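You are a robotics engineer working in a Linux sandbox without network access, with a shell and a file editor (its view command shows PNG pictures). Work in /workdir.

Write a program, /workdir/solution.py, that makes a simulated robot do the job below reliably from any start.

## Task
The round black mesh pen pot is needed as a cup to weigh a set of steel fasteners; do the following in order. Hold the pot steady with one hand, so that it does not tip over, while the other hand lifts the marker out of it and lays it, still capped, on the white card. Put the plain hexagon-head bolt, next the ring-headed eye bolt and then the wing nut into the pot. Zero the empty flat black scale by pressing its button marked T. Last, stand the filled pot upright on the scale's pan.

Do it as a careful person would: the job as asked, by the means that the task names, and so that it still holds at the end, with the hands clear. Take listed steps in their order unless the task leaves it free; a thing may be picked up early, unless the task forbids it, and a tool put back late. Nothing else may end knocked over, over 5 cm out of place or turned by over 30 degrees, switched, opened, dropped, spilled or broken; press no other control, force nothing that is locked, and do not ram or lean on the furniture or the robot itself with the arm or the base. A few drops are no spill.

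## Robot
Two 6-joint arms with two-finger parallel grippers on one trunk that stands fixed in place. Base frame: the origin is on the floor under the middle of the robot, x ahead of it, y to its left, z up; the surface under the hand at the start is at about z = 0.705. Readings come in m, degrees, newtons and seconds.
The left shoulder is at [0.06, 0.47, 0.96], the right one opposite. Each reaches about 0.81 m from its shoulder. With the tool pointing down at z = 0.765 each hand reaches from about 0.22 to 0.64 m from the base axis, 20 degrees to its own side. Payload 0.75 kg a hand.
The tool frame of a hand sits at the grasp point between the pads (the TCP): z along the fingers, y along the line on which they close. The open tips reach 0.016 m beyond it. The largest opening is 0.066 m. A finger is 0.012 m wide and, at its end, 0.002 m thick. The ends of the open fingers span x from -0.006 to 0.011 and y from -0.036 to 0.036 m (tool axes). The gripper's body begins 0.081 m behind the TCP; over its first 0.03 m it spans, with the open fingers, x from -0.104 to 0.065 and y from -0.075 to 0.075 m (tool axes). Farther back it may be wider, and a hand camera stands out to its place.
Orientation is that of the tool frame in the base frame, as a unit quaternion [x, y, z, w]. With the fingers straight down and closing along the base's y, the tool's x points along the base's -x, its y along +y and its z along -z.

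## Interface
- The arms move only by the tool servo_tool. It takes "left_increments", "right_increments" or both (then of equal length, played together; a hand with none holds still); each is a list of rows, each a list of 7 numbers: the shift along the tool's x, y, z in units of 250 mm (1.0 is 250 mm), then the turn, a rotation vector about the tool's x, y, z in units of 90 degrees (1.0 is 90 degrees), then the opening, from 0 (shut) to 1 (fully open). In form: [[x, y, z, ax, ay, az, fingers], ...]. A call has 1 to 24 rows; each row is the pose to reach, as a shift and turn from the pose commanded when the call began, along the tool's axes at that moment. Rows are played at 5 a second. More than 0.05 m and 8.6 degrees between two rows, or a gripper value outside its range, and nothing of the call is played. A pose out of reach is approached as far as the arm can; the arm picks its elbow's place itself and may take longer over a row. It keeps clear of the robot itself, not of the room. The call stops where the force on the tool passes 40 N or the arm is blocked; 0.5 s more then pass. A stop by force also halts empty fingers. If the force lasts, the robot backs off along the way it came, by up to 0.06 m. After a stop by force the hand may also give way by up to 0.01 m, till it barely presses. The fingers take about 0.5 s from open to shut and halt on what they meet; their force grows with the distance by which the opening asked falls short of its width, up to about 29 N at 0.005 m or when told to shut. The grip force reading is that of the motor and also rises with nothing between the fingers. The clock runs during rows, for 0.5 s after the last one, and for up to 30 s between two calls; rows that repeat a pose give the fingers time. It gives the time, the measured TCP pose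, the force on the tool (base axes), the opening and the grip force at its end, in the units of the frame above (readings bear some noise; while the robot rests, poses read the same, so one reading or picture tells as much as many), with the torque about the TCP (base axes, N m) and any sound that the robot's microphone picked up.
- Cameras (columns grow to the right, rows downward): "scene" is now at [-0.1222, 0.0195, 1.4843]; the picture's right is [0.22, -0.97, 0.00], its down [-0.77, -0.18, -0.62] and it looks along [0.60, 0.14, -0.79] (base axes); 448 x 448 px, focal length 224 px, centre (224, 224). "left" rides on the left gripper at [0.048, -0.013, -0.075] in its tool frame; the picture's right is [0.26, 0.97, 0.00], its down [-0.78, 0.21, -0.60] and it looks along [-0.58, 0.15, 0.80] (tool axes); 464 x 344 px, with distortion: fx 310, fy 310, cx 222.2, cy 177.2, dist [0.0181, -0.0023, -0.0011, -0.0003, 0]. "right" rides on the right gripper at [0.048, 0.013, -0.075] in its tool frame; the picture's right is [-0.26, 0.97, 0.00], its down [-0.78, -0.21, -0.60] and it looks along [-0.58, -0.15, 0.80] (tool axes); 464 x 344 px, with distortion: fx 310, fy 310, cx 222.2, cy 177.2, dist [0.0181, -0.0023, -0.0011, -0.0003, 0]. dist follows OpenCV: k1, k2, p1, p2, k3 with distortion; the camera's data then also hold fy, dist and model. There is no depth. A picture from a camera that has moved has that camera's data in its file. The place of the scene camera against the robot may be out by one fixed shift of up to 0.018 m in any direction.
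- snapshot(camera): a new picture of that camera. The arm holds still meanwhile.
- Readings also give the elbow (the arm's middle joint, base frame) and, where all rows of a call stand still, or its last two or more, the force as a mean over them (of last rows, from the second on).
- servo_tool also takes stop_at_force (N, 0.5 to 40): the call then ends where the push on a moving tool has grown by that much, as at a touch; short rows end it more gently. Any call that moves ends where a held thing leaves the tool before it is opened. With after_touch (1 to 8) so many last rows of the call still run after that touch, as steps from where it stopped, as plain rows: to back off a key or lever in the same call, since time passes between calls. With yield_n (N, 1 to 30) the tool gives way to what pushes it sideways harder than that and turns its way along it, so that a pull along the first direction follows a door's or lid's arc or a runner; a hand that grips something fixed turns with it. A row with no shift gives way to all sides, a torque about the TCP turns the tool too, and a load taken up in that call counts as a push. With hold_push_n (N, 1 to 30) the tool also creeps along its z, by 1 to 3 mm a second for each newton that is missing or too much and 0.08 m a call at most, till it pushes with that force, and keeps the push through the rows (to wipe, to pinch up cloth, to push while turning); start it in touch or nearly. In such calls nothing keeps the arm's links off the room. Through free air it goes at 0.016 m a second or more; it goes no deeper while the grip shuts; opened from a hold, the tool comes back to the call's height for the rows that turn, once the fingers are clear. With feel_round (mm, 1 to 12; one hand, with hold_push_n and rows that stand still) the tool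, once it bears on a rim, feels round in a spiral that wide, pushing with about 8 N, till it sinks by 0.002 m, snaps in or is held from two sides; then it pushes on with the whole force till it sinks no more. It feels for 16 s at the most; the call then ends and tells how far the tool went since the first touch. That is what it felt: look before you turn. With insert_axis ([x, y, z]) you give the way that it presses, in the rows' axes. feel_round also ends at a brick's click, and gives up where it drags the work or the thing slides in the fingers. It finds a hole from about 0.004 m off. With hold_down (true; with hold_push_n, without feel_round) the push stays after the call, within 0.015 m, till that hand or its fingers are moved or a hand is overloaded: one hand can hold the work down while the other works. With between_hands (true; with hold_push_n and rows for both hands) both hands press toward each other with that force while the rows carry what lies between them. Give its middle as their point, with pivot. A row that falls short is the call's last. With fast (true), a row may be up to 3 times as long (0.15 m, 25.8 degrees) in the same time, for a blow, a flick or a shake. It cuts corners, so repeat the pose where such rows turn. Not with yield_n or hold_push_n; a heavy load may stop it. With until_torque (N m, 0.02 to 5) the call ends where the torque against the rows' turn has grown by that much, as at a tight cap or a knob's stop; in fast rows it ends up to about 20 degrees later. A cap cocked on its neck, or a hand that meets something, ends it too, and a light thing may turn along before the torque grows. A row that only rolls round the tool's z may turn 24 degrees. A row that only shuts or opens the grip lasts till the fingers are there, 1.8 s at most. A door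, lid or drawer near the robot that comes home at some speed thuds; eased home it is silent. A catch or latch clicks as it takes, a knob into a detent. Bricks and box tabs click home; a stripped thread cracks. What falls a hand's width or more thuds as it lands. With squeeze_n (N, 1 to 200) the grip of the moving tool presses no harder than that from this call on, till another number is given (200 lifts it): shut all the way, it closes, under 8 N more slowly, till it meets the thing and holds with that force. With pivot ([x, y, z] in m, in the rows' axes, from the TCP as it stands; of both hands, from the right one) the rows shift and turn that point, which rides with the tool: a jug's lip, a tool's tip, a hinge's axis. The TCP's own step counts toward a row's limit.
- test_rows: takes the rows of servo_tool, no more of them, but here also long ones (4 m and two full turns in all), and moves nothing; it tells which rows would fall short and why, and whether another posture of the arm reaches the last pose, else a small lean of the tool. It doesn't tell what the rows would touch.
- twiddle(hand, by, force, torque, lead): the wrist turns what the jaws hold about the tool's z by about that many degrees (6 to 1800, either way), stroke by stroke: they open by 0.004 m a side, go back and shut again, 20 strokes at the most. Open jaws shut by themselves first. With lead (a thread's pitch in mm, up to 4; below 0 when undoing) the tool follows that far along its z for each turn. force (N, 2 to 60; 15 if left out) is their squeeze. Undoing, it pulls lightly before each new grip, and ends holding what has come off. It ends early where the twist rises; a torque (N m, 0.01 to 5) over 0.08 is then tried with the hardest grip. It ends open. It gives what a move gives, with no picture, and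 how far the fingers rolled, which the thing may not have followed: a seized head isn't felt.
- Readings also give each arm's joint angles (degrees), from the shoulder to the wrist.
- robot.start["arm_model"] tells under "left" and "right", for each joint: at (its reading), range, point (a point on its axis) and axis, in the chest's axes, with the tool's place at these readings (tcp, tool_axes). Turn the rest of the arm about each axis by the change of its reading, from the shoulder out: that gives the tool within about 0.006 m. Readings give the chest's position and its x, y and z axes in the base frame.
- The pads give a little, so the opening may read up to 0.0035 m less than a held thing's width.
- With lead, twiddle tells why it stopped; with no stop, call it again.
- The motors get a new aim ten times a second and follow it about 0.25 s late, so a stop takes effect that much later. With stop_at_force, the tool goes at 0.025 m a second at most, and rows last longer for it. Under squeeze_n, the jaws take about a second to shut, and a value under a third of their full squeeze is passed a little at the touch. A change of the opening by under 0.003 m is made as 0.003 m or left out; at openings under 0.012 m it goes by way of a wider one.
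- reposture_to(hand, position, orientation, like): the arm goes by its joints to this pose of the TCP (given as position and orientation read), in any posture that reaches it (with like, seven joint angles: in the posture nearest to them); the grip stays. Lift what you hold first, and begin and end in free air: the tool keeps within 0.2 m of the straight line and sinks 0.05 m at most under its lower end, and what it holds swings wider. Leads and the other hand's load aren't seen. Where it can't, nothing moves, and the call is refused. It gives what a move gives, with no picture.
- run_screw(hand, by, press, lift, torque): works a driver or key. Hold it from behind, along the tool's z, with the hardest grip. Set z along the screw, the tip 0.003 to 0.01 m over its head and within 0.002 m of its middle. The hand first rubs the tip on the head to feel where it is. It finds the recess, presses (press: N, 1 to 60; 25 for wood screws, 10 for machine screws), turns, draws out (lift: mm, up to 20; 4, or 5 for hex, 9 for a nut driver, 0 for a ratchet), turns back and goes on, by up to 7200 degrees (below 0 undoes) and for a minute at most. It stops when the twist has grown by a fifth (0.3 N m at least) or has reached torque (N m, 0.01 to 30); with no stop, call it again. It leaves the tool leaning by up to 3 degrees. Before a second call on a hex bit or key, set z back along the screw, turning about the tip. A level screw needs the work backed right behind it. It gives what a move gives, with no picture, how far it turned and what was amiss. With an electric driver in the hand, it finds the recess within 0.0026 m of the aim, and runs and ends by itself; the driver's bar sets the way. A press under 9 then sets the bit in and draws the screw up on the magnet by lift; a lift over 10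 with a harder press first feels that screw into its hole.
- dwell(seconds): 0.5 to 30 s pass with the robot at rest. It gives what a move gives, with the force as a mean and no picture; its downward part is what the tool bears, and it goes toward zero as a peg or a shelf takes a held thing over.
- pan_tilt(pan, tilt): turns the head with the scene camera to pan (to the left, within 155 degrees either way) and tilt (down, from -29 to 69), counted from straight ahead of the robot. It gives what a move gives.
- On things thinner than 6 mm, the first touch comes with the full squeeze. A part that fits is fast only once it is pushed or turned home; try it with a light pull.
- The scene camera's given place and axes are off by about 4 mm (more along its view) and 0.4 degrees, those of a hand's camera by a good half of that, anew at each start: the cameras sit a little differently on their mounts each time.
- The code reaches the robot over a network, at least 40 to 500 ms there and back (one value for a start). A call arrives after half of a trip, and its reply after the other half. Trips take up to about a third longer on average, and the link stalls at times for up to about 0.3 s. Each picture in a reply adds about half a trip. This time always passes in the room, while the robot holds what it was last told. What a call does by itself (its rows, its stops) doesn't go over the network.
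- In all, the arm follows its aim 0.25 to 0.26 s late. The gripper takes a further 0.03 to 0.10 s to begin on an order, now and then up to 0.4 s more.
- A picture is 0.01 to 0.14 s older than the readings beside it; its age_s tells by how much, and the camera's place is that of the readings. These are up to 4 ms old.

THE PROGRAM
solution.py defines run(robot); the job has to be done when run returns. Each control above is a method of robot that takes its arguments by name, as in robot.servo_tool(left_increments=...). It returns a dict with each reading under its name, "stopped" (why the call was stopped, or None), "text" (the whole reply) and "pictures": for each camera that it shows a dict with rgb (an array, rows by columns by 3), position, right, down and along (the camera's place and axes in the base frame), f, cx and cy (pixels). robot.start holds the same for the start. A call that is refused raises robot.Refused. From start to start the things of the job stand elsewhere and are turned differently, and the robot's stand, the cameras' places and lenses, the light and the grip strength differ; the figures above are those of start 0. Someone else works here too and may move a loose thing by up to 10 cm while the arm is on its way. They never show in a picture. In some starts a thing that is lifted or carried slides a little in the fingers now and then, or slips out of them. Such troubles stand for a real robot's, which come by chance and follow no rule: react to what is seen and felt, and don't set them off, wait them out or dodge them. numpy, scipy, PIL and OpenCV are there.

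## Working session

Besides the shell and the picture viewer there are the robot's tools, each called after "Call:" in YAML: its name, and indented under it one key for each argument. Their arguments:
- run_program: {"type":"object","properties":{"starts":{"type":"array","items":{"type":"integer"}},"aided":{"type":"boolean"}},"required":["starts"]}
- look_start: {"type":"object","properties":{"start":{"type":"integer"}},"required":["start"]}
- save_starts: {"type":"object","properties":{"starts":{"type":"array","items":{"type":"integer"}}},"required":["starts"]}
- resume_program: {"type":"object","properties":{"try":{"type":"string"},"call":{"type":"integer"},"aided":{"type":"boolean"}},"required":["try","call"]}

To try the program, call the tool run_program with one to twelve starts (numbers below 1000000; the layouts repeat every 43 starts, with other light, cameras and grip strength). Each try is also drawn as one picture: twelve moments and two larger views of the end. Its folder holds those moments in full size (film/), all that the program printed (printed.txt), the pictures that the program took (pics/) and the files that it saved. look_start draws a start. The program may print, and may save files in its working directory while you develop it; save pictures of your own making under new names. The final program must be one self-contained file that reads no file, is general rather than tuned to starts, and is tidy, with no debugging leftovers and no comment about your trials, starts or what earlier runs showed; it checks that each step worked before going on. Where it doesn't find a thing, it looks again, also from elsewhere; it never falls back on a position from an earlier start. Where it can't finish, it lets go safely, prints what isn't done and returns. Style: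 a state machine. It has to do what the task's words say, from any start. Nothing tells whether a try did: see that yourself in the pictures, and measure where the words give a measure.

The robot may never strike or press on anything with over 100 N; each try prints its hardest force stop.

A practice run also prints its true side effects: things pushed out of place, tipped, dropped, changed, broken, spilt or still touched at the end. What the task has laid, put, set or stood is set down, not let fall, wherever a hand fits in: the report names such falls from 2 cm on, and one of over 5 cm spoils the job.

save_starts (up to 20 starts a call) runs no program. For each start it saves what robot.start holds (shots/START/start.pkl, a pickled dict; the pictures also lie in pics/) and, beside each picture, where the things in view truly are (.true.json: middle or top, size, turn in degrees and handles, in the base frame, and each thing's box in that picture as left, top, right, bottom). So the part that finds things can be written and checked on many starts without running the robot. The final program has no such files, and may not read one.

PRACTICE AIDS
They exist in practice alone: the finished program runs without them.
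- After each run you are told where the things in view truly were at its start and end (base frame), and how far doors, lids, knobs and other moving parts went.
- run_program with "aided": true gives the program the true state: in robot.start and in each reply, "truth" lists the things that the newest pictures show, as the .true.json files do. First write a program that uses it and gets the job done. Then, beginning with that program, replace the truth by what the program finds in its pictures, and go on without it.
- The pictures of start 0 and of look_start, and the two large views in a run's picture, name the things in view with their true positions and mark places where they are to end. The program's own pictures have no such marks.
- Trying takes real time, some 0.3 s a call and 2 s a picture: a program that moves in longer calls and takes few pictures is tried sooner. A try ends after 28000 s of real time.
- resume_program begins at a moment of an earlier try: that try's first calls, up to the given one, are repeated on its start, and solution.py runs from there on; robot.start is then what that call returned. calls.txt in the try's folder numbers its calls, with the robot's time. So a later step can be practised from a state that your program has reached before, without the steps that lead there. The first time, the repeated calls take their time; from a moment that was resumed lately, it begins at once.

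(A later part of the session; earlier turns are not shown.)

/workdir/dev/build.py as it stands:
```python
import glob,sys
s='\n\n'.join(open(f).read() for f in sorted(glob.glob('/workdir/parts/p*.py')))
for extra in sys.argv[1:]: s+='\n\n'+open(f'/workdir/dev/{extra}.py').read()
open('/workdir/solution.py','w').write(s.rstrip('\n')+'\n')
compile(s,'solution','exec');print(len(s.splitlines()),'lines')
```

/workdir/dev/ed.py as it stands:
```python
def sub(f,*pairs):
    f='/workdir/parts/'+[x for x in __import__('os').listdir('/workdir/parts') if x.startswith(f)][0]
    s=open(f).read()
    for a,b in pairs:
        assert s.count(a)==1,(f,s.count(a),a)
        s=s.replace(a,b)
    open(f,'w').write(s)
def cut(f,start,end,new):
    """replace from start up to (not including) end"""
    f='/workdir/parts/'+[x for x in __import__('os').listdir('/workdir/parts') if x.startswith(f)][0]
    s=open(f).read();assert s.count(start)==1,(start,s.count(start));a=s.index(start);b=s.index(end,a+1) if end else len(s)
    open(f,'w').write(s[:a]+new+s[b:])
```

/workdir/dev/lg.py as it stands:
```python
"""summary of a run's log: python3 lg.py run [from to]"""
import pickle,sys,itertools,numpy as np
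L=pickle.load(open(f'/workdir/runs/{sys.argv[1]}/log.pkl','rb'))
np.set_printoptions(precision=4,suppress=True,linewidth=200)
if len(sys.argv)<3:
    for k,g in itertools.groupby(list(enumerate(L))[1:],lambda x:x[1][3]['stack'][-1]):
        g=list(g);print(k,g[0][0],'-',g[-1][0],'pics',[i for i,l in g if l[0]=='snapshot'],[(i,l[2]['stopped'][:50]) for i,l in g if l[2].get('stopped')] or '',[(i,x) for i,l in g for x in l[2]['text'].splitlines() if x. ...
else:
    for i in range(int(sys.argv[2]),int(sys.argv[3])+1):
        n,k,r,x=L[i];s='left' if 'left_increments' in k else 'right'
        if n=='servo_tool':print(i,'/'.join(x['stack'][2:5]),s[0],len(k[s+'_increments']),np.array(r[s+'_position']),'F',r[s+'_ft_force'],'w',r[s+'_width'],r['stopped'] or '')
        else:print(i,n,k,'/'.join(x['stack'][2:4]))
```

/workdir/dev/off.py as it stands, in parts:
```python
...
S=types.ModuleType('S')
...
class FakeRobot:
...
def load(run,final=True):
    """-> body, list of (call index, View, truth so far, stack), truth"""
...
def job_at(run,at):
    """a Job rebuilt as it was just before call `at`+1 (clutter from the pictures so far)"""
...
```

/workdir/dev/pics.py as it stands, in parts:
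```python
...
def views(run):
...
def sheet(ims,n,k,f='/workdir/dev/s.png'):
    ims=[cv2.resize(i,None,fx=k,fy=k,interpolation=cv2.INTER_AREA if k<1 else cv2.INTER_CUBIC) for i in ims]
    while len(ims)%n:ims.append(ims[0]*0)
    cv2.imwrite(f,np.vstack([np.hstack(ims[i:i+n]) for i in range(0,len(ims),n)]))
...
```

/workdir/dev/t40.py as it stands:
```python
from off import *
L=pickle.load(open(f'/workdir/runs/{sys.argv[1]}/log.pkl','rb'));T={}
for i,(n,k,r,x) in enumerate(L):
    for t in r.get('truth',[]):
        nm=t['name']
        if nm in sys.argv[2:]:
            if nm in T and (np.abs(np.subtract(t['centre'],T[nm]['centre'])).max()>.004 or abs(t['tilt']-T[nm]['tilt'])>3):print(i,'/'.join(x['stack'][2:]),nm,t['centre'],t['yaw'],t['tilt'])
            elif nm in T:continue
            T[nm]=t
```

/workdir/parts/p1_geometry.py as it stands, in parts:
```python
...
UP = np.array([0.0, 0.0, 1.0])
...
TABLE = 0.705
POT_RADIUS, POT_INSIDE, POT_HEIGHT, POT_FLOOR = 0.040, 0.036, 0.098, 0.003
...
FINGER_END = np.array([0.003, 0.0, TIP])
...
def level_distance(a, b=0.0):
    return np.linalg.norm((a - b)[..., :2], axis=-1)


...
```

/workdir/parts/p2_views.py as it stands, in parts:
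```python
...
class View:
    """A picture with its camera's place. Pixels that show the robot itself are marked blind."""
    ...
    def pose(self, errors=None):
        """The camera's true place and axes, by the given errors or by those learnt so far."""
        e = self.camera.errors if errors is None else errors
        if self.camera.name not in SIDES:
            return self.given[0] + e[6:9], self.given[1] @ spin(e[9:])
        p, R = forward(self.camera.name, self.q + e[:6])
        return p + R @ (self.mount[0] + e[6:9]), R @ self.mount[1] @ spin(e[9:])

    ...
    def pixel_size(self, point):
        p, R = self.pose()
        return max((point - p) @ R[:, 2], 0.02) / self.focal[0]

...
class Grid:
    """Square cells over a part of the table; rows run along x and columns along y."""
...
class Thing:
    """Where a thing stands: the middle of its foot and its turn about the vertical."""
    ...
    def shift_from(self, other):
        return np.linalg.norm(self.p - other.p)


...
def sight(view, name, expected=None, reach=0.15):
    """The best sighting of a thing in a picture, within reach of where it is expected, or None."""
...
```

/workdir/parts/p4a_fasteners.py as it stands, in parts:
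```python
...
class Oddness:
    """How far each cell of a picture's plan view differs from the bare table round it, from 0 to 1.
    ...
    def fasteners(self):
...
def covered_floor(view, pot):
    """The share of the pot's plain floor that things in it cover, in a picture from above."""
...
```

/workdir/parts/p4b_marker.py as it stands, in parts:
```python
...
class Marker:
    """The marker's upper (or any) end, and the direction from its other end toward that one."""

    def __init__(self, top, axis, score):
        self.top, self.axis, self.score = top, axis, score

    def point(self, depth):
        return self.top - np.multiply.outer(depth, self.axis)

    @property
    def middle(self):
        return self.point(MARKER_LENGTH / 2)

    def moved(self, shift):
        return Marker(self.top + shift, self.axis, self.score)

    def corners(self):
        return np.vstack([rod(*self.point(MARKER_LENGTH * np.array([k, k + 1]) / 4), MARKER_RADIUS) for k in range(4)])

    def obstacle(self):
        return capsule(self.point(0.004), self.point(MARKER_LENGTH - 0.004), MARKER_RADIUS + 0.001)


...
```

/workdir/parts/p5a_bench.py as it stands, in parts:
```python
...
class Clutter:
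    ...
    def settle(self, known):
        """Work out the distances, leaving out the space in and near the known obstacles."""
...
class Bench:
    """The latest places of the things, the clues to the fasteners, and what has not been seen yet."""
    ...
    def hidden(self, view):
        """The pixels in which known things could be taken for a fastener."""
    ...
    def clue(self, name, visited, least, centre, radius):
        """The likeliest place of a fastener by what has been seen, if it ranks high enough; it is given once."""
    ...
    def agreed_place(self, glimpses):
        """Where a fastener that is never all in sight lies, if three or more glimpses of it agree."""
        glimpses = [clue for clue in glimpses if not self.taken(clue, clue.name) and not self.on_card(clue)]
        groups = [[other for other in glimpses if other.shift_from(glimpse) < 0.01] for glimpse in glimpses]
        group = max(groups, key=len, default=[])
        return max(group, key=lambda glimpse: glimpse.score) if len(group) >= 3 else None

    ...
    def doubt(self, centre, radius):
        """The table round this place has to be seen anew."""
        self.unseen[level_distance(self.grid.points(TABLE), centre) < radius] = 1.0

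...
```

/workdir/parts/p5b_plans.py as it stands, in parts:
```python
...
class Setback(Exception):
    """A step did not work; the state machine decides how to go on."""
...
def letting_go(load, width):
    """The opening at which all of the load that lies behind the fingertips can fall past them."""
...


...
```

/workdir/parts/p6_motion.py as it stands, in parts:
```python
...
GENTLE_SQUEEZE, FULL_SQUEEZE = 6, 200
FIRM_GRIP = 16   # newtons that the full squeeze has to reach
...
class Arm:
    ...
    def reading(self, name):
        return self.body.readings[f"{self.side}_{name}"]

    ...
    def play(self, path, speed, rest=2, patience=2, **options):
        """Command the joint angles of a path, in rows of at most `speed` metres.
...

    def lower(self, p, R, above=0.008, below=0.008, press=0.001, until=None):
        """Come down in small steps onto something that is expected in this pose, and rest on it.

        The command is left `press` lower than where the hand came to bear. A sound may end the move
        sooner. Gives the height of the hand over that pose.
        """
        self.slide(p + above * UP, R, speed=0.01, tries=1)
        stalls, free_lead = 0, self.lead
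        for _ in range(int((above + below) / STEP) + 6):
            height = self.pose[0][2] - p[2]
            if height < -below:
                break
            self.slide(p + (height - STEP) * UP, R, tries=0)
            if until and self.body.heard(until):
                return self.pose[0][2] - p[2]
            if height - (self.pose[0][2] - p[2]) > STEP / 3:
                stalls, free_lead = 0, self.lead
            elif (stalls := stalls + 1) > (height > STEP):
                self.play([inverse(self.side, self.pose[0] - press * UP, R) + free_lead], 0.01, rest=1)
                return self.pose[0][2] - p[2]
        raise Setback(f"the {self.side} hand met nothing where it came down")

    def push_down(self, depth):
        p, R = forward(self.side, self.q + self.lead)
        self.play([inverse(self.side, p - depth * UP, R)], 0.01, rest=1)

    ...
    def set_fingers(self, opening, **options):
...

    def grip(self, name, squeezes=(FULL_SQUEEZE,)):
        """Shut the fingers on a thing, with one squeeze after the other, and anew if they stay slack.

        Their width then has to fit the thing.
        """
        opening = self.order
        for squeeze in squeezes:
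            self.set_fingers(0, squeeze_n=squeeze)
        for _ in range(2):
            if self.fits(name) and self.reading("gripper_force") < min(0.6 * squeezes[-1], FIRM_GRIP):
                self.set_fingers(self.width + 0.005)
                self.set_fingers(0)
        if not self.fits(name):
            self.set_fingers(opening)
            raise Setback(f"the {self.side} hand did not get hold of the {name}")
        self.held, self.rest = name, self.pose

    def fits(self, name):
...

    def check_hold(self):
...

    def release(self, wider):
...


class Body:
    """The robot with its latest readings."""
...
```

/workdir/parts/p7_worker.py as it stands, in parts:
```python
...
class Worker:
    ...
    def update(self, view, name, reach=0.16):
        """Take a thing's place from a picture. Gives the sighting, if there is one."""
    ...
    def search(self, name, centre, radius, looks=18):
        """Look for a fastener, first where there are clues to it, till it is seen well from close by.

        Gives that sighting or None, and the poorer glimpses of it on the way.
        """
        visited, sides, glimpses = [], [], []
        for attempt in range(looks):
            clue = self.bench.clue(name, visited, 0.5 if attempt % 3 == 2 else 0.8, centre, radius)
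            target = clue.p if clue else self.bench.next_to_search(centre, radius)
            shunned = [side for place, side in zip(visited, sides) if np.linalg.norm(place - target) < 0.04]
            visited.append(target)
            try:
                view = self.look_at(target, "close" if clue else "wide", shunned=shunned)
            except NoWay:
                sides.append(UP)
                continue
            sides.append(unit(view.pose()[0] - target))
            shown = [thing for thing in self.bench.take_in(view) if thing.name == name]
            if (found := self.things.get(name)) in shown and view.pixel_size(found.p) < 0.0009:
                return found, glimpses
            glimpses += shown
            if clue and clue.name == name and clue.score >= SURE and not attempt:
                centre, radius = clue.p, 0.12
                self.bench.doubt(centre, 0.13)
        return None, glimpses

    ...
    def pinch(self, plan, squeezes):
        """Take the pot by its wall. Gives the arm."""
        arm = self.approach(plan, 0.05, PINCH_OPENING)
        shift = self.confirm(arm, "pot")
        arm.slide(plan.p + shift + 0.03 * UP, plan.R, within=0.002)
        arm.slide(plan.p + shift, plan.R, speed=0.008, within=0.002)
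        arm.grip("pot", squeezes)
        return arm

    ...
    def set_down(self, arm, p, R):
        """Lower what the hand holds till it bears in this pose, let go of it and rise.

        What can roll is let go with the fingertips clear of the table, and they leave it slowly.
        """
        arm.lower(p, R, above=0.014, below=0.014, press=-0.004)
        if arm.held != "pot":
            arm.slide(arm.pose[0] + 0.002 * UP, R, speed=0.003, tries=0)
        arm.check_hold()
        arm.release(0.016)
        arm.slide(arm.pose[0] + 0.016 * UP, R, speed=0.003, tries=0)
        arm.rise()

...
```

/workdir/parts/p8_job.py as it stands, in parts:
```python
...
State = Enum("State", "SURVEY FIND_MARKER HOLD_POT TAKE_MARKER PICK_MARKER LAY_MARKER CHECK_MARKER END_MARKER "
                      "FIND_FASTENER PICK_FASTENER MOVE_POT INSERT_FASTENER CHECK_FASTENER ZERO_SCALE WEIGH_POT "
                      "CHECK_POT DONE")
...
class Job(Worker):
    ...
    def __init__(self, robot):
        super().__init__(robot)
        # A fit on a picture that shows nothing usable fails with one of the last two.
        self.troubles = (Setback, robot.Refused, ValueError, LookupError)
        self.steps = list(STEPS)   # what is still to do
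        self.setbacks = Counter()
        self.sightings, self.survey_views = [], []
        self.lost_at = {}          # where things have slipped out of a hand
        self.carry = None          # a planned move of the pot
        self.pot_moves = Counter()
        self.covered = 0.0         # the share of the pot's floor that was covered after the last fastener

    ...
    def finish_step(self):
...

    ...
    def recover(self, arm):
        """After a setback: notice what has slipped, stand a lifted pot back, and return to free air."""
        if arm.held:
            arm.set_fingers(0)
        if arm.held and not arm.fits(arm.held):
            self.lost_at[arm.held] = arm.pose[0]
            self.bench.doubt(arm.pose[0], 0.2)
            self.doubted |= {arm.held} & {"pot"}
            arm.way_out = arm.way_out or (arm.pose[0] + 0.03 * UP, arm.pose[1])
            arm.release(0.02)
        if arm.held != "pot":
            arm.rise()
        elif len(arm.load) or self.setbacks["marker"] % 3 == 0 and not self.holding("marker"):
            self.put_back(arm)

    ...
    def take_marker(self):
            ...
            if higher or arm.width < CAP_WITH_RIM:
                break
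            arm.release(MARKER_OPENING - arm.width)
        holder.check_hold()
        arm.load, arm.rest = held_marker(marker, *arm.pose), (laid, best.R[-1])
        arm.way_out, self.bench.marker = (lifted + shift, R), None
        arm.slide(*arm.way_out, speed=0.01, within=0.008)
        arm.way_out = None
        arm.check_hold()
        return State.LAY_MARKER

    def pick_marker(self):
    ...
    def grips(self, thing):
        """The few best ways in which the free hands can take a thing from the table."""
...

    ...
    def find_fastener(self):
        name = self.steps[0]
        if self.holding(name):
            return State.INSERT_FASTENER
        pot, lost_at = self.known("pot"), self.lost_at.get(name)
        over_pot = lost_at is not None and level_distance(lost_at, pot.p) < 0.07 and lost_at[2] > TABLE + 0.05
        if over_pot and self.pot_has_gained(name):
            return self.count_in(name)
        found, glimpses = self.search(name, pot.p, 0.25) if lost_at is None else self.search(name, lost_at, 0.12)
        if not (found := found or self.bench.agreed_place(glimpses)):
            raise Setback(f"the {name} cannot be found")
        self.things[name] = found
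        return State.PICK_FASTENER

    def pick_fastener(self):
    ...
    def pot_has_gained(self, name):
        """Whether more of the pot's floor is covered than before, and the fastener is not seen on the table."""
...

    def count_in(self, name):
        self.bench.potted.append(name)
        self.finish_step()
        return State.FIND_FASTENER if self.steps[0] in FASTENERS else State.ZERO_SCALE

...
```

```bash
cd /workdir/dev; python3 lg.py 022_start220 | cut -c1-200 | sed -n '8,30p'; python3 - <<'EOF'
from off import *
L=pickle.load(open('/workdir/runs/022_start220/log.pkl','rb'))
k=[i for i,l in enumerate(L) if l[2].get('stopped')][0]
for i in range(k-10,k+4):
    n,a,r,x=L[i]
    print(i,'/'.join(x['stack'][2:5]),len(a.get('right_increments',[])),np.array(r['right_position']),'F',r['right_ft_force'],'w',r['right_width'],r['right_joint angles'],(r['stopped'] or '')[:20], np.array(a['right_increments'])[-1][:3]*250 if 'right_increments' in a else '')
print(L[k][2]['text'])
EOF
```

```text
pick_fastener 91 - 103 pics [94]  
insert_fastener 104 - 111 pics [106, 109]  
check_fastener 112 - 113 pics [113]  
find_fastener 114 - 115 pics [115]  
pick_fastener 116 - 118 pics [118]  
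carefully 119 - 119 pics []  
find_fastener 120 - 125 pics [121, 123, 125]  
pick_fastener 126 - 137 pics [130] [(137, 'stopped in row 1 (right hand): the force on the to')] 
carefully 138 - 138 pics []  
find_fastener 139 - 141 pics [141]  
pick_fastener 142 - 151 pics [144]  
insert_fastener 152 - 159 pics [154, 157]  
check_fastener 160 - 161 pics [161]  
find_fastener 162 - 163 pics [163]  
pick_fastener 164 - 180 pics [167]  
insert_fastener 181 - 190 pics [185, 188]  
check_fastener 191 - 192 pics [192]  
zero_scale 193 - 206 pics [196, 199]  [(204, 'heard: click')]
weigh_pot 207 - 236 pics [209, 214, 225]  
check_pot 237 - 238 pics [238]  
check_marker 239 - 240 pics [240]  
leave 241 - 241 pics []  
127 route/go/approach 4 [ 0.422 -0.238  0.812] F [1.4, 2.0, 5.2] w 0.026 [48.1, 24.0, 0.0, 124.0, -85.0, 35.1, 131.1]  [ 43.6   -15.263  26.451]
128 approach/pick/pick_fastener 6 [ 0.412 -0.245  0.752] F [-6.9, -6.6, 7.9] w 0.026 [48.3, 33.7, 0.0, 124.1, -95.7, 35.0, 144.1]  [42.983 -5.577 37.465]
129 approach/pick/pick_fastener 3 [ 0.415 -0.242  0.753] F [-6.9, -8.4, 6.9] w 0.026 [48.3, 33.7, 0.0, 123.5, -95.7, 35.0, 144.0]  [-3.738  2.338  0.236]Traceback (most recent call last):
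  File "<stdin>", line 6, in <module>
KeyError: 'right_position'
```

```bash
cd /workdir/dev; cat > t43.py <<'EOF'
"""calls around a stop: t43.py run side from to"""
from off import *
L=pickle.load(open(f'/workdir/runs/{sys.argv[1]}/log.pkl','rb'));s=sys.argv[2]
for i in range(int(sys.argv[3]),int(sys.argv[4])+1):
    n,a,r,x=L[i]
    if s+'_increments' not in a:print(i,n);continue
    inc=np.array(a[s+'_increments'])
    print(i,'/'.join(x['stack'][2:4]),len(inc),np.round(np.array(r[s+'_position'])*1e3,1),'F',r[s+'_ft_force'],'w',r[s+'_width'],r[s+'_joint angles'],(r['stopped'] or '')[:20],np.round(inc[-1][:3]*250,1),[(t['name'][:1],t['centre'],t.get('tilt')) for t in r.get('truth',[]) if t['name'] in sys.argv[5:]])
EOF
python3 t43.py 022_start220 right 128 151 "eye bolt"; python3 pics.py 022_start220 3 .9 130 141 144
```

```text
128 approach/pick 6 [ 412.4 -245.2  751.8] F [-6.9, -6.6, 7.9] w 0.026 [48.3, 33.7, 0.0, 124.1, -95.7, 35.0, 144.1]  [43.  -5.6 37.5] [('e', [0.422, -0.244, 0.709], 0)]
129 approach/pick 3 [ 415.3 -242.5  753.5] F [-6.9, -8.4, 6.9] w 0.026 [48.3, 33.7, 0.0, 123.5, -95.7, 35.0, 144.0]  [-3.7  2.3  0.2] [('e', [0.422, -0.244, 0.709], 0)]
130 snapshot
131 lower/pick 5 [ 415.8 -243.3  727.8] F [-6.6, -6.2, 8.7] w 0.026 [48.3, 38.7, 0.0, 122.2, -100.5, 35.8, 150.2]  [17.1  0.1 19.6] [('e', [0.422, -0.244, 0.709], 0)]
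132 lower/pick 3 [ 416.1 -243.1  725.3] F [-7.1, -5.6, 8.8] w 0.026 [48.3, 39.2, 0.0, 121.9, -100.8, 35.8, 150.5]  [1.8 0.2 2.4] [('e', [0.422, -0.244, 0.709], 0)]
133 lower/pick 3 [ 416.6 -243.1  721.7] F [-6.3, -5.9, 8.9] w 0.026 [48.2, 39.9, 0.0, 121.6, -101.5, 35.9, 151.3]  [ 2.  -0.   2.2] [('e', [0.422, -0.244, 0.709], 0)]
134 lower/pick 3 [ 416.6 -243.2  720.5] F [-9.6, -7.0, 12.5] w 0.0264 [48.3, 40.2, 0.0, 121.5, -101.8, 36.1, 151.9]  [ 2.4 -0.2  1.9] [('e', [0.422, -0.244, 0.709], 0)]
135 lower/pick 3 [ 416.7 -242.9  720.3] F [-12.3, -8.0, 19.3] w 0.0271 [48.4, 40.3, 0.0, 121.5, -102.0, 36.4, 152.3]  [ 2.4 -0.1  1.9] [('e', [0.422, -0.244, 0.709], 0)]
136 pick/pick_fastener 2 [ 416.8 -242.8  720.3] F [-10.8, -5.5, 16.3] w 0.0272 [48.4, 40.3, 0.0, 121.5, -102.0, 36.5, 152.3]  [-1.6  0.4 -1. ] [('e', [0.422, -0.244, 0.709], 0)]
137 grip/pick 4 [ 417.4 -244.6  720.3] F [-2.0, -3.4, 0.0] w 0.0221 [48.3, 40.4, 0.0, 121.5, -101.8, 36.7, 152.0] stopped in row 1 (ri [-0. -0.  0.] [('e', [0.423, -0.246, 0.709], 0)]
138 rise/recover 8 [ 417.8 -240.6  799.5] F [9.1, 9.0, -11.5] w 0.0066 [48.4, 25.7, 0.0, 124.3, -86.3, 35.2, 132.7]  [-61.7   3.3 -63.4] [('e', [0.423, -0.243, 0.788], 1)]
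139 route/go 24 [ 416.6 -239.   820.4] F [-9.0, -9.6, 3.0] w 0.0656 [46.0, 22.1, 0.0, 117.0, -53.0, 36.9, -63.6]  [-5.8  1.2 -6.5] [('e', [0.422, -0.243, 0.709], 0)]
140 route/go 5 [ 414.5 -236.8  815.9] F [-8.7, -8.1, 4.3] w 0.0656 [45.7, 22.8, 0.0, 115.9, -48.7, 37.1, -89.9]  [-5.1  0.4  2.3] [('e', [0.422, -0.243, 0.709], 0)]
141 snapshot
142 route/go 4 [ 417.5 -237.3  804.3] F [4.0, 5.7, 1.8] w 0.0256 [44.6, 23.0, 0.0, 120.6, -62.2, 28.8, -73.9]  [-4.1  0.5 10.2] [('e', [0.422, -0.243, 0.709], 0)]
143 approach/pick 6 [ 415.  -241.1  754.9] F [-4.4, -2.9, 6.7] w 0.0256 [44.4, 30.8, 0.0, 120.8, -75.7, 26.0, -58.9]  [-29.7   3.7  42.3] [('e', [0.422, -0.243, 0.709], 0)]
144 snapshot
145 lower/pick 5 [ 413.5 -241.7  725.6] F [-7.5, -5.8, 8.9] w 0.0256 [44.3, 35.9, 0.0, 119.7, -82.4, 25.1, -51.3]  [-15.7  -0.4  24.8] [('e', [0.422, -0.243, 0.709], 0)]
146 lower/pick 3 [ 415.6 -240.9  721.9] F [-5.8, -8.1, 9.0] w 0.0256 [44.3, 36.7, 0.0, 119.2, -83.3, 25.3, -49.7]  [-0.4 -1.2  3.3] [('e', [0.422, -0.243, 0.709], 0)]
147 lower/pick 3 [ 415.2 -240.8  718.6] F [-7.4, -7.1, 8.0] w 0.0256 [44.4, 37.3, 0.0, 118.9, -83.6, 25.3, -49.8]  [-2.1 -0.1  2.2] [('e', [0.422, -0.243, 0.709], 0)]
148 lower/pick 3 [ 415.5 -240.3  718.2] F [-11.0, -9.4, 17.4] w 0.0246 [44.5, 37.5, 0.0, 118.9, -84.2, 25.5, -49.1]  [-1.8 -0.1  2.5] [('e', [0.422, -0.243, 0.709], 0)]
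149 pick/pick_fastener 2 [ 415.5 -240.3  718.3] F [-11.5, -10.5, 14.4] w 0.0246 [44.5, 37.5, 0.0, 118.8, -83.9, 25.5, -49.3]  [ 1.2 -0.5 -1.2] [('e', [0.422, -0.243, 0.709], 0)]
150 grip/pick 4 [ 415.9 -238.6  718.6] F [-7.8, -6.0, 9.7] w 0.0066 [44.6, 37.6, 0.0, 118.6, -83.9, 25.5, -49.3]  [ 0. -0.  0.] [('e', [0.423, -0.242, 0.709], 1)]
151 rise/pick 9 [ 418.8 -237.3  799.6] F [8.1, 9.7, -11.5] w 0.0066 [44.6, 23.9, 0.0, 120.2, -63.1, 28.9, -73.0]  [ 55.3  -2.2 -78.4] [('e', [0.425, -0.241, 0.789], 1)]
```

View /workdir/dev/s.png

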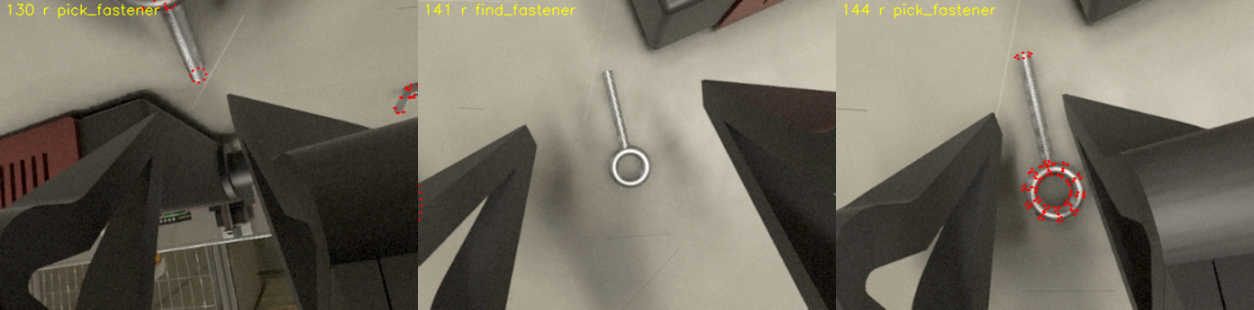

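```bash
cd /workdir/dev; cat > raw.py <<'EOF'
"""contact sheet of an unlogged run's pictures by call number: raw.py run ncols scale call call ..."""
import sys,glob,cv2,numpy as np
from pics import sheet
d='/workdir/runs/'+sys.argv[1]
calls=[int(l.split()[0]) for l in open(d+'/calls.txt') if 'snapshot' in l]
files=[f for f in sorted(glob.glob(d+'/pics/*.png'),key=lambda f:int(f.split('/')[-1].split('_')[0])) if not f.split('/')[-1].startswith('000_')]
print(len(calls),len(files));M=dict(zip(calls,files));ims=[]
for c in map(int,sys.argv[4:]):
    im=cv2.imread(M[c]);im=((im/255.)**.75*255).astype(np.uint8)
    if im.shape[0]!=344:im=np.pad(im[50:394],((0,0),(8,8),(0,0)))
    cv2.putText(im,'%d %s'%(c,M[c].split('/')[-1]),(5,16),0,.55,(0,255,255),1,cv2.LINE_AA);ims.append(im)
sheet(ims,int(sys.argv[2]),float(sys.argv[3]))
EOF
python3 raw.py 021_start220 4 .75 174 181 183 185 188 190 192 194
```

```text
190 190
```

View /workdir/dev/s.png

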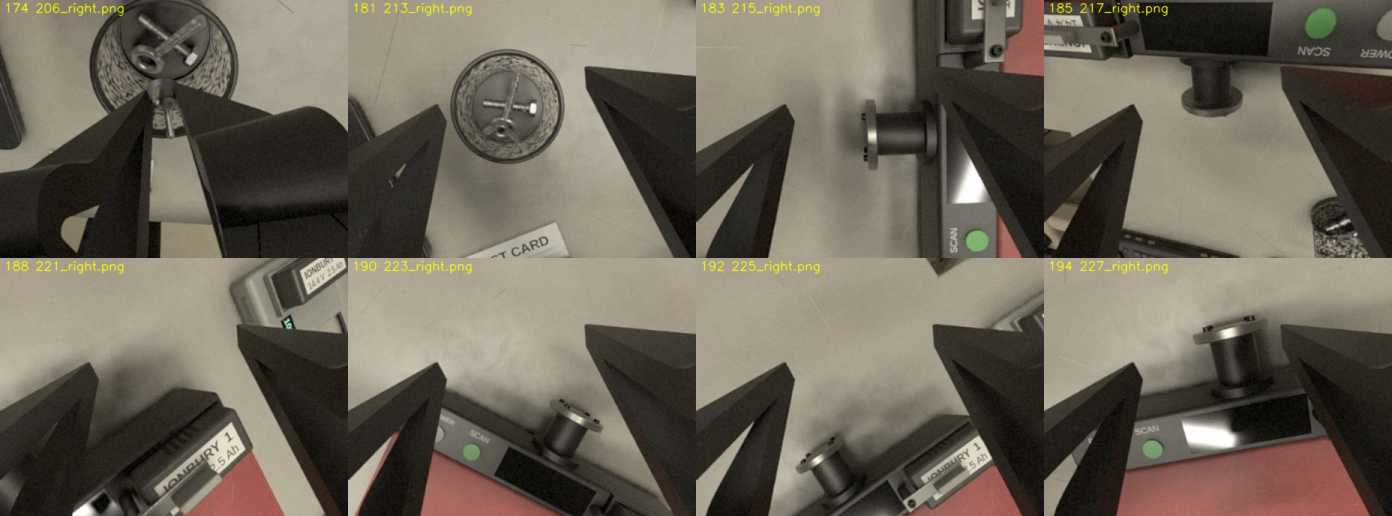

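```bash
cd /workdir/dev; cat > t44.py <<'EOF'
"""Views of an unlogged run, calibrated as in a logged run of the same start"""
from pics import *
from scipy.spatial.transform import Rotation
def rawviews(run,logged,calls):
    d='/workdir/runs/'+run;cs=[int(l.split()[0]) for l in open(d+'/calls.txt') if 'snapshot' in l]
    files=[f for f in sorted(glob.glob(d+'/pics/*.png'),key=lambda f:int(f.split('/')[-1].split('_')[0])) if not f.split('/')[-1].startswith('000_')]
    M=dict(zip(cs,files));V=views(logged);L=pickle.load(open(f'/workdir/runs/{logged}/log.pkl','rb'));b=S.Body(FakeRobot(L[0][2]));b.readings.update(L[-1][2])
    for c,v in b.cameras.items():v.errors,v.calibrated=L[-1][3]['errors'][c]
    out={}
    for c in calls:
        f=M[c];s=f.split('_')[-1][:-4];p=json.load(open(f[:-4]+'.json'));p['rgb']=cv2.imread(f)[...,::-1].copy()
        b.readings.update(L[-1][2])
        if s!='scene':
            m=[v for v in V.values() if v.camera.name==s][0].mount
            R=Rotation.from_matrix(np.array([p['right'],p['down'],p['along']]).T).as_matrix()@m[1].T
            b.readings[s+'_position']=p['position']-R@m[0];b.readings[s+'_orientation']=Rotation.from_matrix(R).as_quat();b.readings[s+'_width']=.066
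        out[c]=S.View(b.cameras[s],p,b.arms)
    return out,V
if __name__=='__main__':
    W,V=rawviews(sys.argv[1],sys.argv[2],list(map(int,sys.argv[3:])))
    last=[v for v in V.values() if v.stack[-1]=='check_fastener'][-1]
    for c,v in W.items():
        b=S.Bench();b.things=last.things;o=S.Oddness(v,S.Grid(*S.WORK_AREA,.001),b.hidden(v))
        print(c,[(t.form,t.p[:2],round(float(t.score),2),bool(t.whole),round(1e3*v.pixel_size(t.p),2)) for t in o.fasteners()])
        s=S.sight(v,'pot',last.things['pot'])
        if s:print('   covered',S.covered_floor(v,s.thing))
EOF
python3 t44.py 021_start220 022_start220 181 183 185 188 190 192 194 196 198 200 202 204 207 209; grep -n snapshot ../runs/021_start220/calls.txt | sed -n 28,40p | tr '\n' ' '
```

```text
181 [('bolt', array([ 0.435, -0.113]), 0.59, False, np.float64(0.85))]
   covered 0.5877251501000668
183 [('wing nut', array([ 0.491, -0.346]), 0.7, True, np.float64(0.82)), ('bolt', array([ 0.595, -0.261]), 0.54, False, np.float64(0.79))]
185 [('tipped wing nut', array([ 0.771, -0.267]), 0.81, False, np.float64(0.93))]
188 []
190 [('bolt', array([ 0.631, -0.238]), 0.72, False, np.float64(0.95))]
192 [('eye bolt', array([ 0.595, -0.274]), 0.6, False, np.float64(0.96))]
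194 [('wing nut', array([ 0.551, -0.336]), 0.79, True, np.float64(0.85)), ('bolt', array([ 0.612, -0.238]), 0.74, False, np.float64(0.74))]
196 [('bolt', array([ 0.639, -0.226]), 0.62, False, np.float64(0.7))]
198 [('bolt', array([ 0.644, -0.225]), 0.68, False, np.float64(1.04))]
200 [('bolt', array([ 0.615, -0.238]), 0.67, False, np.float64(0.78))]
202 [('bolt', array([ 0.487, -0.289]), 0.48, False, np.float64(0.9))]
204 [('bolt', array([ 0.46 , -0.376]), 0.73, False, np.float64(0.97))]
207 [('bolt', array([ 0.626, -0.235]), 0.65, True, np.float64(0.66))]
209 []
   covered None
117:117 269.8 s snapshot 122:122 278.2 s snapshot 124:124 282.1 s snapshot 127:127 291.4 s snapshot 143:143 320.3 s snapshot 144:144 320.5 s snapshot 148:148 326.7 s snapshot 152:152 336.9 s snapshot 154:154 340.5 s snapshot 158:158 355.2 s snapshot 174:174 381.2 s snapshot 177:177 384.9 s snapshot 181:181 391.7 s snapshot 
```

```bash
cd /workdir/dev; cat > e1.py <<'EOF'
from ed import *
sub('p6',('''        Their width then has to fit the thing.
        """
        opening = self.order
        for squeeze in squeezes:
            self.set_fingers(0, squeeze_n=squeeze)
        for _ in range(2):
            if self.fits(name) and self.reading("gripper_force") < min(0.6 * squeezes[-1], FIRM_GRIP):
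                self.set_fingers(self.width + 0.005)
                self.set_fingers(0)
        if not self.fits(name):
            self.set_fingers(opening)
            raise Setback(f"the {self.side} hand did not get hold of the {name}")
        self.held, self.rest = name, self.pose
''','''        Their width then has to fit the thing. If anything is amiss they open again.
        """
        opening = self.order
        try:
            for squeeze in squeezes:
                self.set_fingers(0, squeeze_n=squeeze)
            for _ in range(2):
                if self.fits(name) and self.reading("gripper_force") < min(0.6 * squeezes[-1], FIRM_GRIP):
                    self.set_fingers(self.width + 0.005)
                    self.set_fingers(0)
            if not self.fits(name):
                raise Setback(f"the {self.side} hand did not get hold of the {name}")
        except Setback:
            self.set_fingers(opening, squeeze_n=FULL_SQUEEZE)
            raise
        self.held, self.rest = name, self.pose
'''),
('below=0.008, press=0.001, until','below=0.008, ease=0.0, until'),
('''        The command is left `press` lower than where''','''        The command is left `ease` higher than where'''),
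('self.pose[0] - press * UP','self.pose[0] + ease * UP'))
sub('p7',('press=-0.004','ease=0.004'),
('''        """Look for a fastener, first where there are clues to it, till it is seen well from close by.
''','''        """Look for a fastener, first where there are clues to it, till a close look bears out a clue.
'''),
('''            if (found := self.things.get(name)) in shown and view.pixel_size(found.p) < 0.0009:
''','''            found = self.things.get(name)
            if clue and found in shown and found.shift_from(clue) < 0.03 and view.pixel_size(found.p) < 0.0009:
'''))
sub('p8',('''        over_pot = lost_at is not None and level_distance(lost_at, pot.p) < 0.07 and lost_at[2] > TABLE + 0.05
        if over_pot and self.pot_has_gained(name):
            return self.count_in(name)
        found, glimpses = self.search(name, pot.p, 0.25) if lost_at is None else self.search(name, lost_at, 0.12)
        if not (found := found or self.bench.agreed_place(glimpses)):
            raise Setback(f"the {name} cannot be found")
        self.things[name] = found
        return State.PICK_FASTENER
''','''        off_pot = level_distance(lost_at, pot.p) if lost_at is not None and lost_at[2] > TABLE + 0.04 else np.inf
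        if off_pot < 0.07 and self.pot_has_gained(name):
            return self.count_in(name)
        found, glimpses = self.search(name, pot.p, 0.25) if lost_at is None else self.search(name, lost_at, 0.12)
        if found := found or self.bench.agreed_place(glimpses):
            self.things[name] = found
            return State.PICK_FASTENER
        if off_pot < POT_INSIDE:   # it left the hand over the pot's mouth and is nowhere on the table
            return self.count_in(name)
        raise Setback(f"the {name} cannot be found")
'''),
('''        arm.check_hold()
        arm.release(letting_go(''','''        arm.check_hold()
        self.lost_at[arm.held] = arm.fingertips
        arm.release(letting_go('''),
('''            self.lost_at[arm.held] = arm.pose[0]
''','''            self.lost_at[arm.held] = arm.fingertips
'''),
('''        name = self.steps[0]
        if not self.pot_has_gained(name):
            self.bench.doubt(self.things["pot"].p, 0.18)
            self.search(name, self.things["pot"].p, 0.1, 6)
            if name in self.things:
                raise''','''        name = self.steps[0]
        if not self.pot_has_gained(name):
            pot = self.things["pot"]
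            self.bench.doubt(pot.p, 0.18)
            found, _ = self.search(name, pot.p, 0.1, 7)
            if found and found.shift_from(pot) < 0.22:
                raise'''),
('''        self.bench.potted.append(name)
        self.finish_step()''','''        self.bench.potted.append(name)
        self.things.pop(name, None)
        self.finish_step()'''),
('''# where things have slipped out of a hand''','''# where things were last in a hand'''))
sub('p6',('''    @property
    def lead(self):''','''    @property
    def fingertips(self):
        p, R = self.pose
        return p + R @ FINGER_END

    @property
    def lead(self):'''))
EOF
python3 e1.py; python3 lg.py 022_start217 | cut -c1-200 | head -12; python3 t40.py 022_start217 marker "pen pot" | head -12; cat t33.py
```

```text
survey 1 - 44 pics [4, 6, 9, 12, 14, 16, 19, 21, 25, 29, 33, 36, 38, 41, 44]  
hold_pot 45 - 57 pics [50]  
take_marker 58 - 65 pics [60, 62, 65]  
carefully 66 - 66 pics []  
find_marker 67 - 70 pics [68, 70]  
take_marker 71 - 95 pics [72, 75, 83]  
lay_marker 96 - 111 pics [100]  
check_marker 112 - 113 pics [113]  
end_marker 114 - 117 pics []  
find_fastener 118 - 121 pics [119, 121]  
pick_fastener 122 - 133 pics [124]  
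insert_fastener 134 - 149 pics [140, 147]  
56 grip/pinch/hold_pot marker [0.498, -0.103, 0.765] -180.0 32
57 grip/pinch/hold_pot pen pot [0.496, -0.101, 0.76] -87.0 6
57 grip/pinch/hold_pot marker [0.495, -0.099, 0.772] -177.0 26
67 route/go/look_at/study_marker/find_marker pen pot [0.498, -0.1, 0.764] -87.0 6
71 route/go/look_at/study_marker/take_marker marker [0.497, -0.099, 0.776] -176.0 26
87 grip/take_marker pen pot [0.502, -0.099, 0.763] -85.0 4
87 grip/take_marker marker [0.498, -0.1, 0.775] 179.0 31
95 take_marker marker [0.467, -0.102, 0.893] -179.0 30
96 route/go/approach/lay_marker pen pot [0.5, -0.098, 0.767] -88.0 6
96 route/go/approach/lay_marker marker [0.277, -0.122, 0.838] -11.0 93
97 route/go/approach/lay_marker marker [0.272, -0.15, 0.812] 9.0 100
98 approach/lay_marker marker [0.269, -0.148, 0.763] 9.0 98
from off import *
import time
j=job_at('015_start33',140)
for a in j.arms.values():
    q=S.parking(a.side)
print({n:(t.p,round(t.yaw/S.DEG)) for n,t in j.things.items()})
for name,x,y,yaw in [('bolt',.2,.003,10),('bolt',.2,-.1,170),('bolt',.19,-.1,90),('bolt',.2,-.1,90),('eye bolt',.21,-.1,0),('eye bolt',.21,-.1,180),('eye bolt',.195,-.1,80),('wing nut',.195,-.1,0),('wing nut',.195,-.1,90),('wing nut',.21,-.1,45),('wing nut',.19,-.25,0),('bolt',.19,-.3,90),('bolt',.2,-.3,180)]:
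    t=S.Thing(name,(x,y),yaw*S.DEG);j.things[name]=t
    g=j.grips(t)
    try:f=j.plan_fetch(t);s='%.1f %s z=%s'%(f.cost,f.grip.side,f.grip.R[:,2])
    except S.NoWay as e:s=str(e)
    print(name,x,y,yaw,[round(float(p.cost),1) for p in g],s);del j.things[name]
```

```bash
cd /workdir/dev; python3 - <<'EOF'
from off import *
L=pickle.load(open('/workdir/runs/022_start217/log.pkl','rb'))
s=[k for k in L[57][1] if 'incr' in k][0].split('_')[0];print(s);last=None
for i in range(47,119):
    n,a,r,x=L[i]
    if s+'_position' not in r:continue
    p=np.array(r[s+'_position']);t=[(t['centre'],t.get('tilt')) for t in r.get('truth',[]) if t['name']=='pen pot']
    if last is None or np.abs(p-last).max()>.0006 or s+'_increments' in a:
        print(i,'/'.join(x['stack'][2:4]),'own' if s+'_increments' in a else '',np.round(p*1e3,1),'F',r[s+'_ft_force'],'w',r[s+'_width'],r[s+'_joint angles'],t);last=p
EOF
cat > t45.py <<'EOF'
"""how the pot moves while it is held for the marker"""
from off import *
for d in sum([sorted(glob.glob('/workdir/runs/%s_*'%b)) for b in sys.argv[1:]],[]):
    L=pickle.load(open(d+'/log.pkl','rb'));z=[];ti=[]
    for n,k,r,x in L:
        if x and x['step']==['marker'] and x['stack'][-1]!='check_marker':
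            for t in r.get('truth',[]):
                if t['name']=='pen pot':z.append(t['centre'][2]);ti.append(t.get('tilt',0))
    print(d[-8:],'%.0f/%d'%(1e3*(max(z)-.754),max(ti)),end='; ')
EOF
python3 t45.py 013 015 016 022
```

```text
right
47 approach/pinch own [536.  -87.9 846.7] F [14.7, 8.5, -0.1] w 0.0279 [27.2, 53.2, 0.0, 54.5, 42.0, 65.8, -91.1] [([0.5, -0.1, 0.754], 0)]
48 approach/pinch own [535.2 -89.2 842.4] F [23.1, 10.9, -3.5] w 0.0279 [27.2, 53.2, 0.0, 55.3, 42.0, 65.4, -91.0] [([0.5, -0.1, 0.754], 0)]
49 approach/pinch own [535.3 -89.5 842.5] F [12.8, 5.3, -6.1] w 0.0279 [27.2, 53.2, 0.0, 55.3, 41.8, 65.4, -91.0] [([0.5, -0.1, 0.754], 0)]
51 pinch/hold_pot own [536.1 -91.5 828.6] F [4.4, 3.3, 4.7] w 0.0279 [26.9, 54.1, 0.0, 56.5, 42.9, 63.5, -93.6] [([0.5, -0.1, 0.754], 0)]
52 pinch/hold_pot own [535.  -92.  795.7] F [-20.0, -10.1, 5.7] w 0.0279 [26.9, 57.5, 0.0, 56.2, 43.7, 61.9, -95.4] [([0.5, -0.1, 0.754], 0)]
53 pinch/hold_pot own [537.3 -90.5 797.2] F [19.0, 8.6, -3.6] w 0.0279 [27.0, 57.5, 0.0, 55.8, 43.5, 61.5, -95.3] [([0.5, -0.1, 0.754], 0)]
54 pinch/hold_pot own [535.8 -91.  796. ] F [21.8, 10.9, -5.2] w 0.0279 [27.1, 57.5, 0.0, 56.2, 43.7, 61.5, -95.5] [([0.5, -0.1, 0.754], 0)]
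55 pinch/hold_pot own [535.5 -91.1 796. ] F [22.7, 11.8, -6.6] w 0.0279 [27.1, 57.5, 0.0, 56.3, 43.7, 61.4, -95.7] [([0.5, -0.1, 0.754], 0)]
56 grip/pinch own [535.3 -91.7 795.2] F [12.0, 6.8, -0.9] w 0.0057 [27.1, 57.2, 0.0, 56.9, 43.7, 61.0, -96.0] [([0.5, -0.103, 0.754], 1)]
57 grip/pinch own [534.7 -91.3 797.3] F [-2.1, -0.3, -4.8] w 0.0044 [27.1, 57.2, 0.0, 56.5, 43.6, 61.5, -95.8] [([0.496, -0.101, 0.76], 6)]
58 route/go  [535.6 -91.2 799.1] F [1.0, 0.8, -4.7] w 0.0046 [27.1, 57.1, 0.0, 56.4, 43.6, 61.6, -95.8] [([0.497, -0.101, 0.762], 6)]
61 route/go  [535.9 -91.  800. ] F [2.7, 1.9, -4.8] w 0.0046 [27.1, 57.0, 0.0, 56.4, 43.6, 61.6, -95.8] [([0.498, -0.101, 0.763], 6)]
66 recover/carefully own [536.1 -90.8 800.8] F [1.9, 1.3, -3.7] w 0.0046 [27.0, 56.9, 0.0, 56.3, 43.6, 61.6, -95.8] [([0.498, -0.1, 0.763], 6)]
69 route/go  [536.2 -91.  801.6] F [2.5, 1.1, -3.2] w 0.0046 [27.0, 56.9, 0.0, 56.3, 43.5, 61.6, -95.8] [([0.498, -0.1, 0.764], 6)]
73 route/go  [536.5 -90.7 802.5] F [3.4, 1.3, -3.4] w 0.0046 [27.0, 56.8, 0.0, 56.3, 43.5, 61.6, -95.8] [([0.499, -0.1, 0.765], 5)]
76 route/go  [536.7 -90.7 803.3] F [2.6, 0.8, -3.4] w 0.0046 [27.0, 56.7, 0.0, 56.3, 43.5, 61.6, -95.8] [([0.499, -0.1, 0.766], 5)]
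80 take_marker  [537.1 -90.6 804. ] F [2.3, 0.7, -1.8] w 0.0046 [27.0, 56.6, 0.0, 56.3, 43.5, 61.6, -95.8] [([0.499, -0.1, 0.766], 5)]
87 grip/take_marker  [537.  -89.8 804.8] F [1.9, 0.7, -1.6] w 0.0048 [27.1, 56.6, 0.0, 56.3, 43.6, 61.6, -96.0] [([0.502, -0.099, 0.763], 4)]
94 grip/take_marker  [537.6 -90.6 805.5] F [1.7, 0.9, -1.1] w 0.0044 [27.0, 56.5, 0.0, 56.3, 43.6, 61.6, -95.9] [([0.501, -0.098, 0.766], 5)]
112 route/go  [537.5 -90.2 806.1] F [0.8, 0.7, -1.7] w 0.0042 [27.0, 56.5, 0.0, 56.3, 43.5, 61.6, -95.7] [([0.5, -0.098, 0.767], 6)]
115 release/put_back own [537.3 -89.3 807. ] F [-1.1, 0.6, 0.0] w 0.0202 [27.0, 56.4, 0.0, 56.3, 43.9, 61.6, -96.0] [([0.504, -0.095, 0.754], 0)]
116 rise/put_back own [534.1 -92.  865.7] F [-5.9, -1.4, -7.9] w 0.0202 [27.1, 51.2, 0.0, 54.3, 40.7, 68.1, -88.3] [([0.504, -0.095, 0.754], 0)]
117 rise/put_back own [537.1 -89.5 875.8] F [-2.4, -1.5, -8.1] w 0.0202 [27.1, 51.0, 0.0, 53.0, 40.8, 68.7, -88.4] [([0.504, -0.095, 0.754], 0)]
118 route/go own [497.6 -92.3 884.7] F [12.9, 14.3, -2.6] w 0.066 [50.3, 43.0, 0.0, 62.8, -31.4, 66.8, -112.4] [([0.504, -0.095, 0.754], 0)]
_start11 0/0; _start15 6/2; _start18 7/2; _start21 10/5; 3_start5 0/1; _start52 5/1; _start54 2/4; 3_start6 1/2; _start16 11/9; _start22 1/1; _start24 1/2; _start25 4/0; _start31 4/3; _start33 0/0; _start34 1/1; _start35 0/0; _start36 0/0; _start37 0/1; _start38 11/4; _start41 2/3; start100 0/0; start103 0/0; start105 8/2; _start33 1/1; _start41 0/0; _start87 8/1; _start89 0/0; _start90 6/1; _start93 2/3; _start94 1/2; _start96 1/2; _start99 0/0; start217 13/6; start219 0/1; start220 3/1; 
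```

```bash
cd /workdir/dev; cat > e1.py <<'EOF'
from ed import *
sub('p6',('''    def push_down(self, depth):''','''    def settle(self):
        """Take back the shoulder's lead, so that the hand cannot creep upward while it waits."""
        self.play([self.q + self.lead * (1, 0, 1, 1, 1, 1)], 0.01, rest=1)

    def push_down(self, depth):'''))
sub('p7',('''        arm.grip("pot", squeezes)''','''        arm.settle()
        arm.grip("pot", squeezes)'''))
EOF
python3 e1.py; cat > t46.py <<'EOF'
from off import *
j=job_at('022_start219',165);j.things.pop('wing nut',None)
d=np.array([.634,-.344]);d/=np.linalg.norm(d);a0=np.arctan2(d[1],d[0])
for form in('wing nut','tipped wing nut'):
  for r in(.68,.70,.715,.73,.745):
    o=[]
    for yaw in(0,30,60,90,120,150):
        t=S.Thing(form,np.array([.06,.47])+r*d,a0+yaw*S.DEG);j.things['wing nut']=t
        g=j.grips(t);o.append('%5.1f'%g[0].cost if g else '    -')
    print(form,r,*o)
EOF
python3 t46.py
```

```text
wing nut 0.68   3.0   3.1   3.5   4.6   3.5   3.0
wing nut 0.7   6.4   5.9   6.0   6.9   6.0   6.0
wing nut 0.715     -     -     -     -     -     -
wing nut 0.73     -     -     -     -     -     -
wing nut 0.745     -     -     -     -     -     -
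tipped wing nut 0.68   3.1   3.3   5.0   7.2   4.8   3.2
tipped wing nut 0.7   7.6   7.3   8.2     -   8.6   7.7
tipped wing nut 0.715     -     -     -     -     -     -
tipped wing nut 0.73     -     -     -     -     -     -
tipped wing nut 0.745     -     -     -     -     -     -
```

```bash
cd /workdir; python3 dev/build.py; python3 dev/lint.py; python3 dev/build.py harness
```

```text
2378 lines
2404 lines
```

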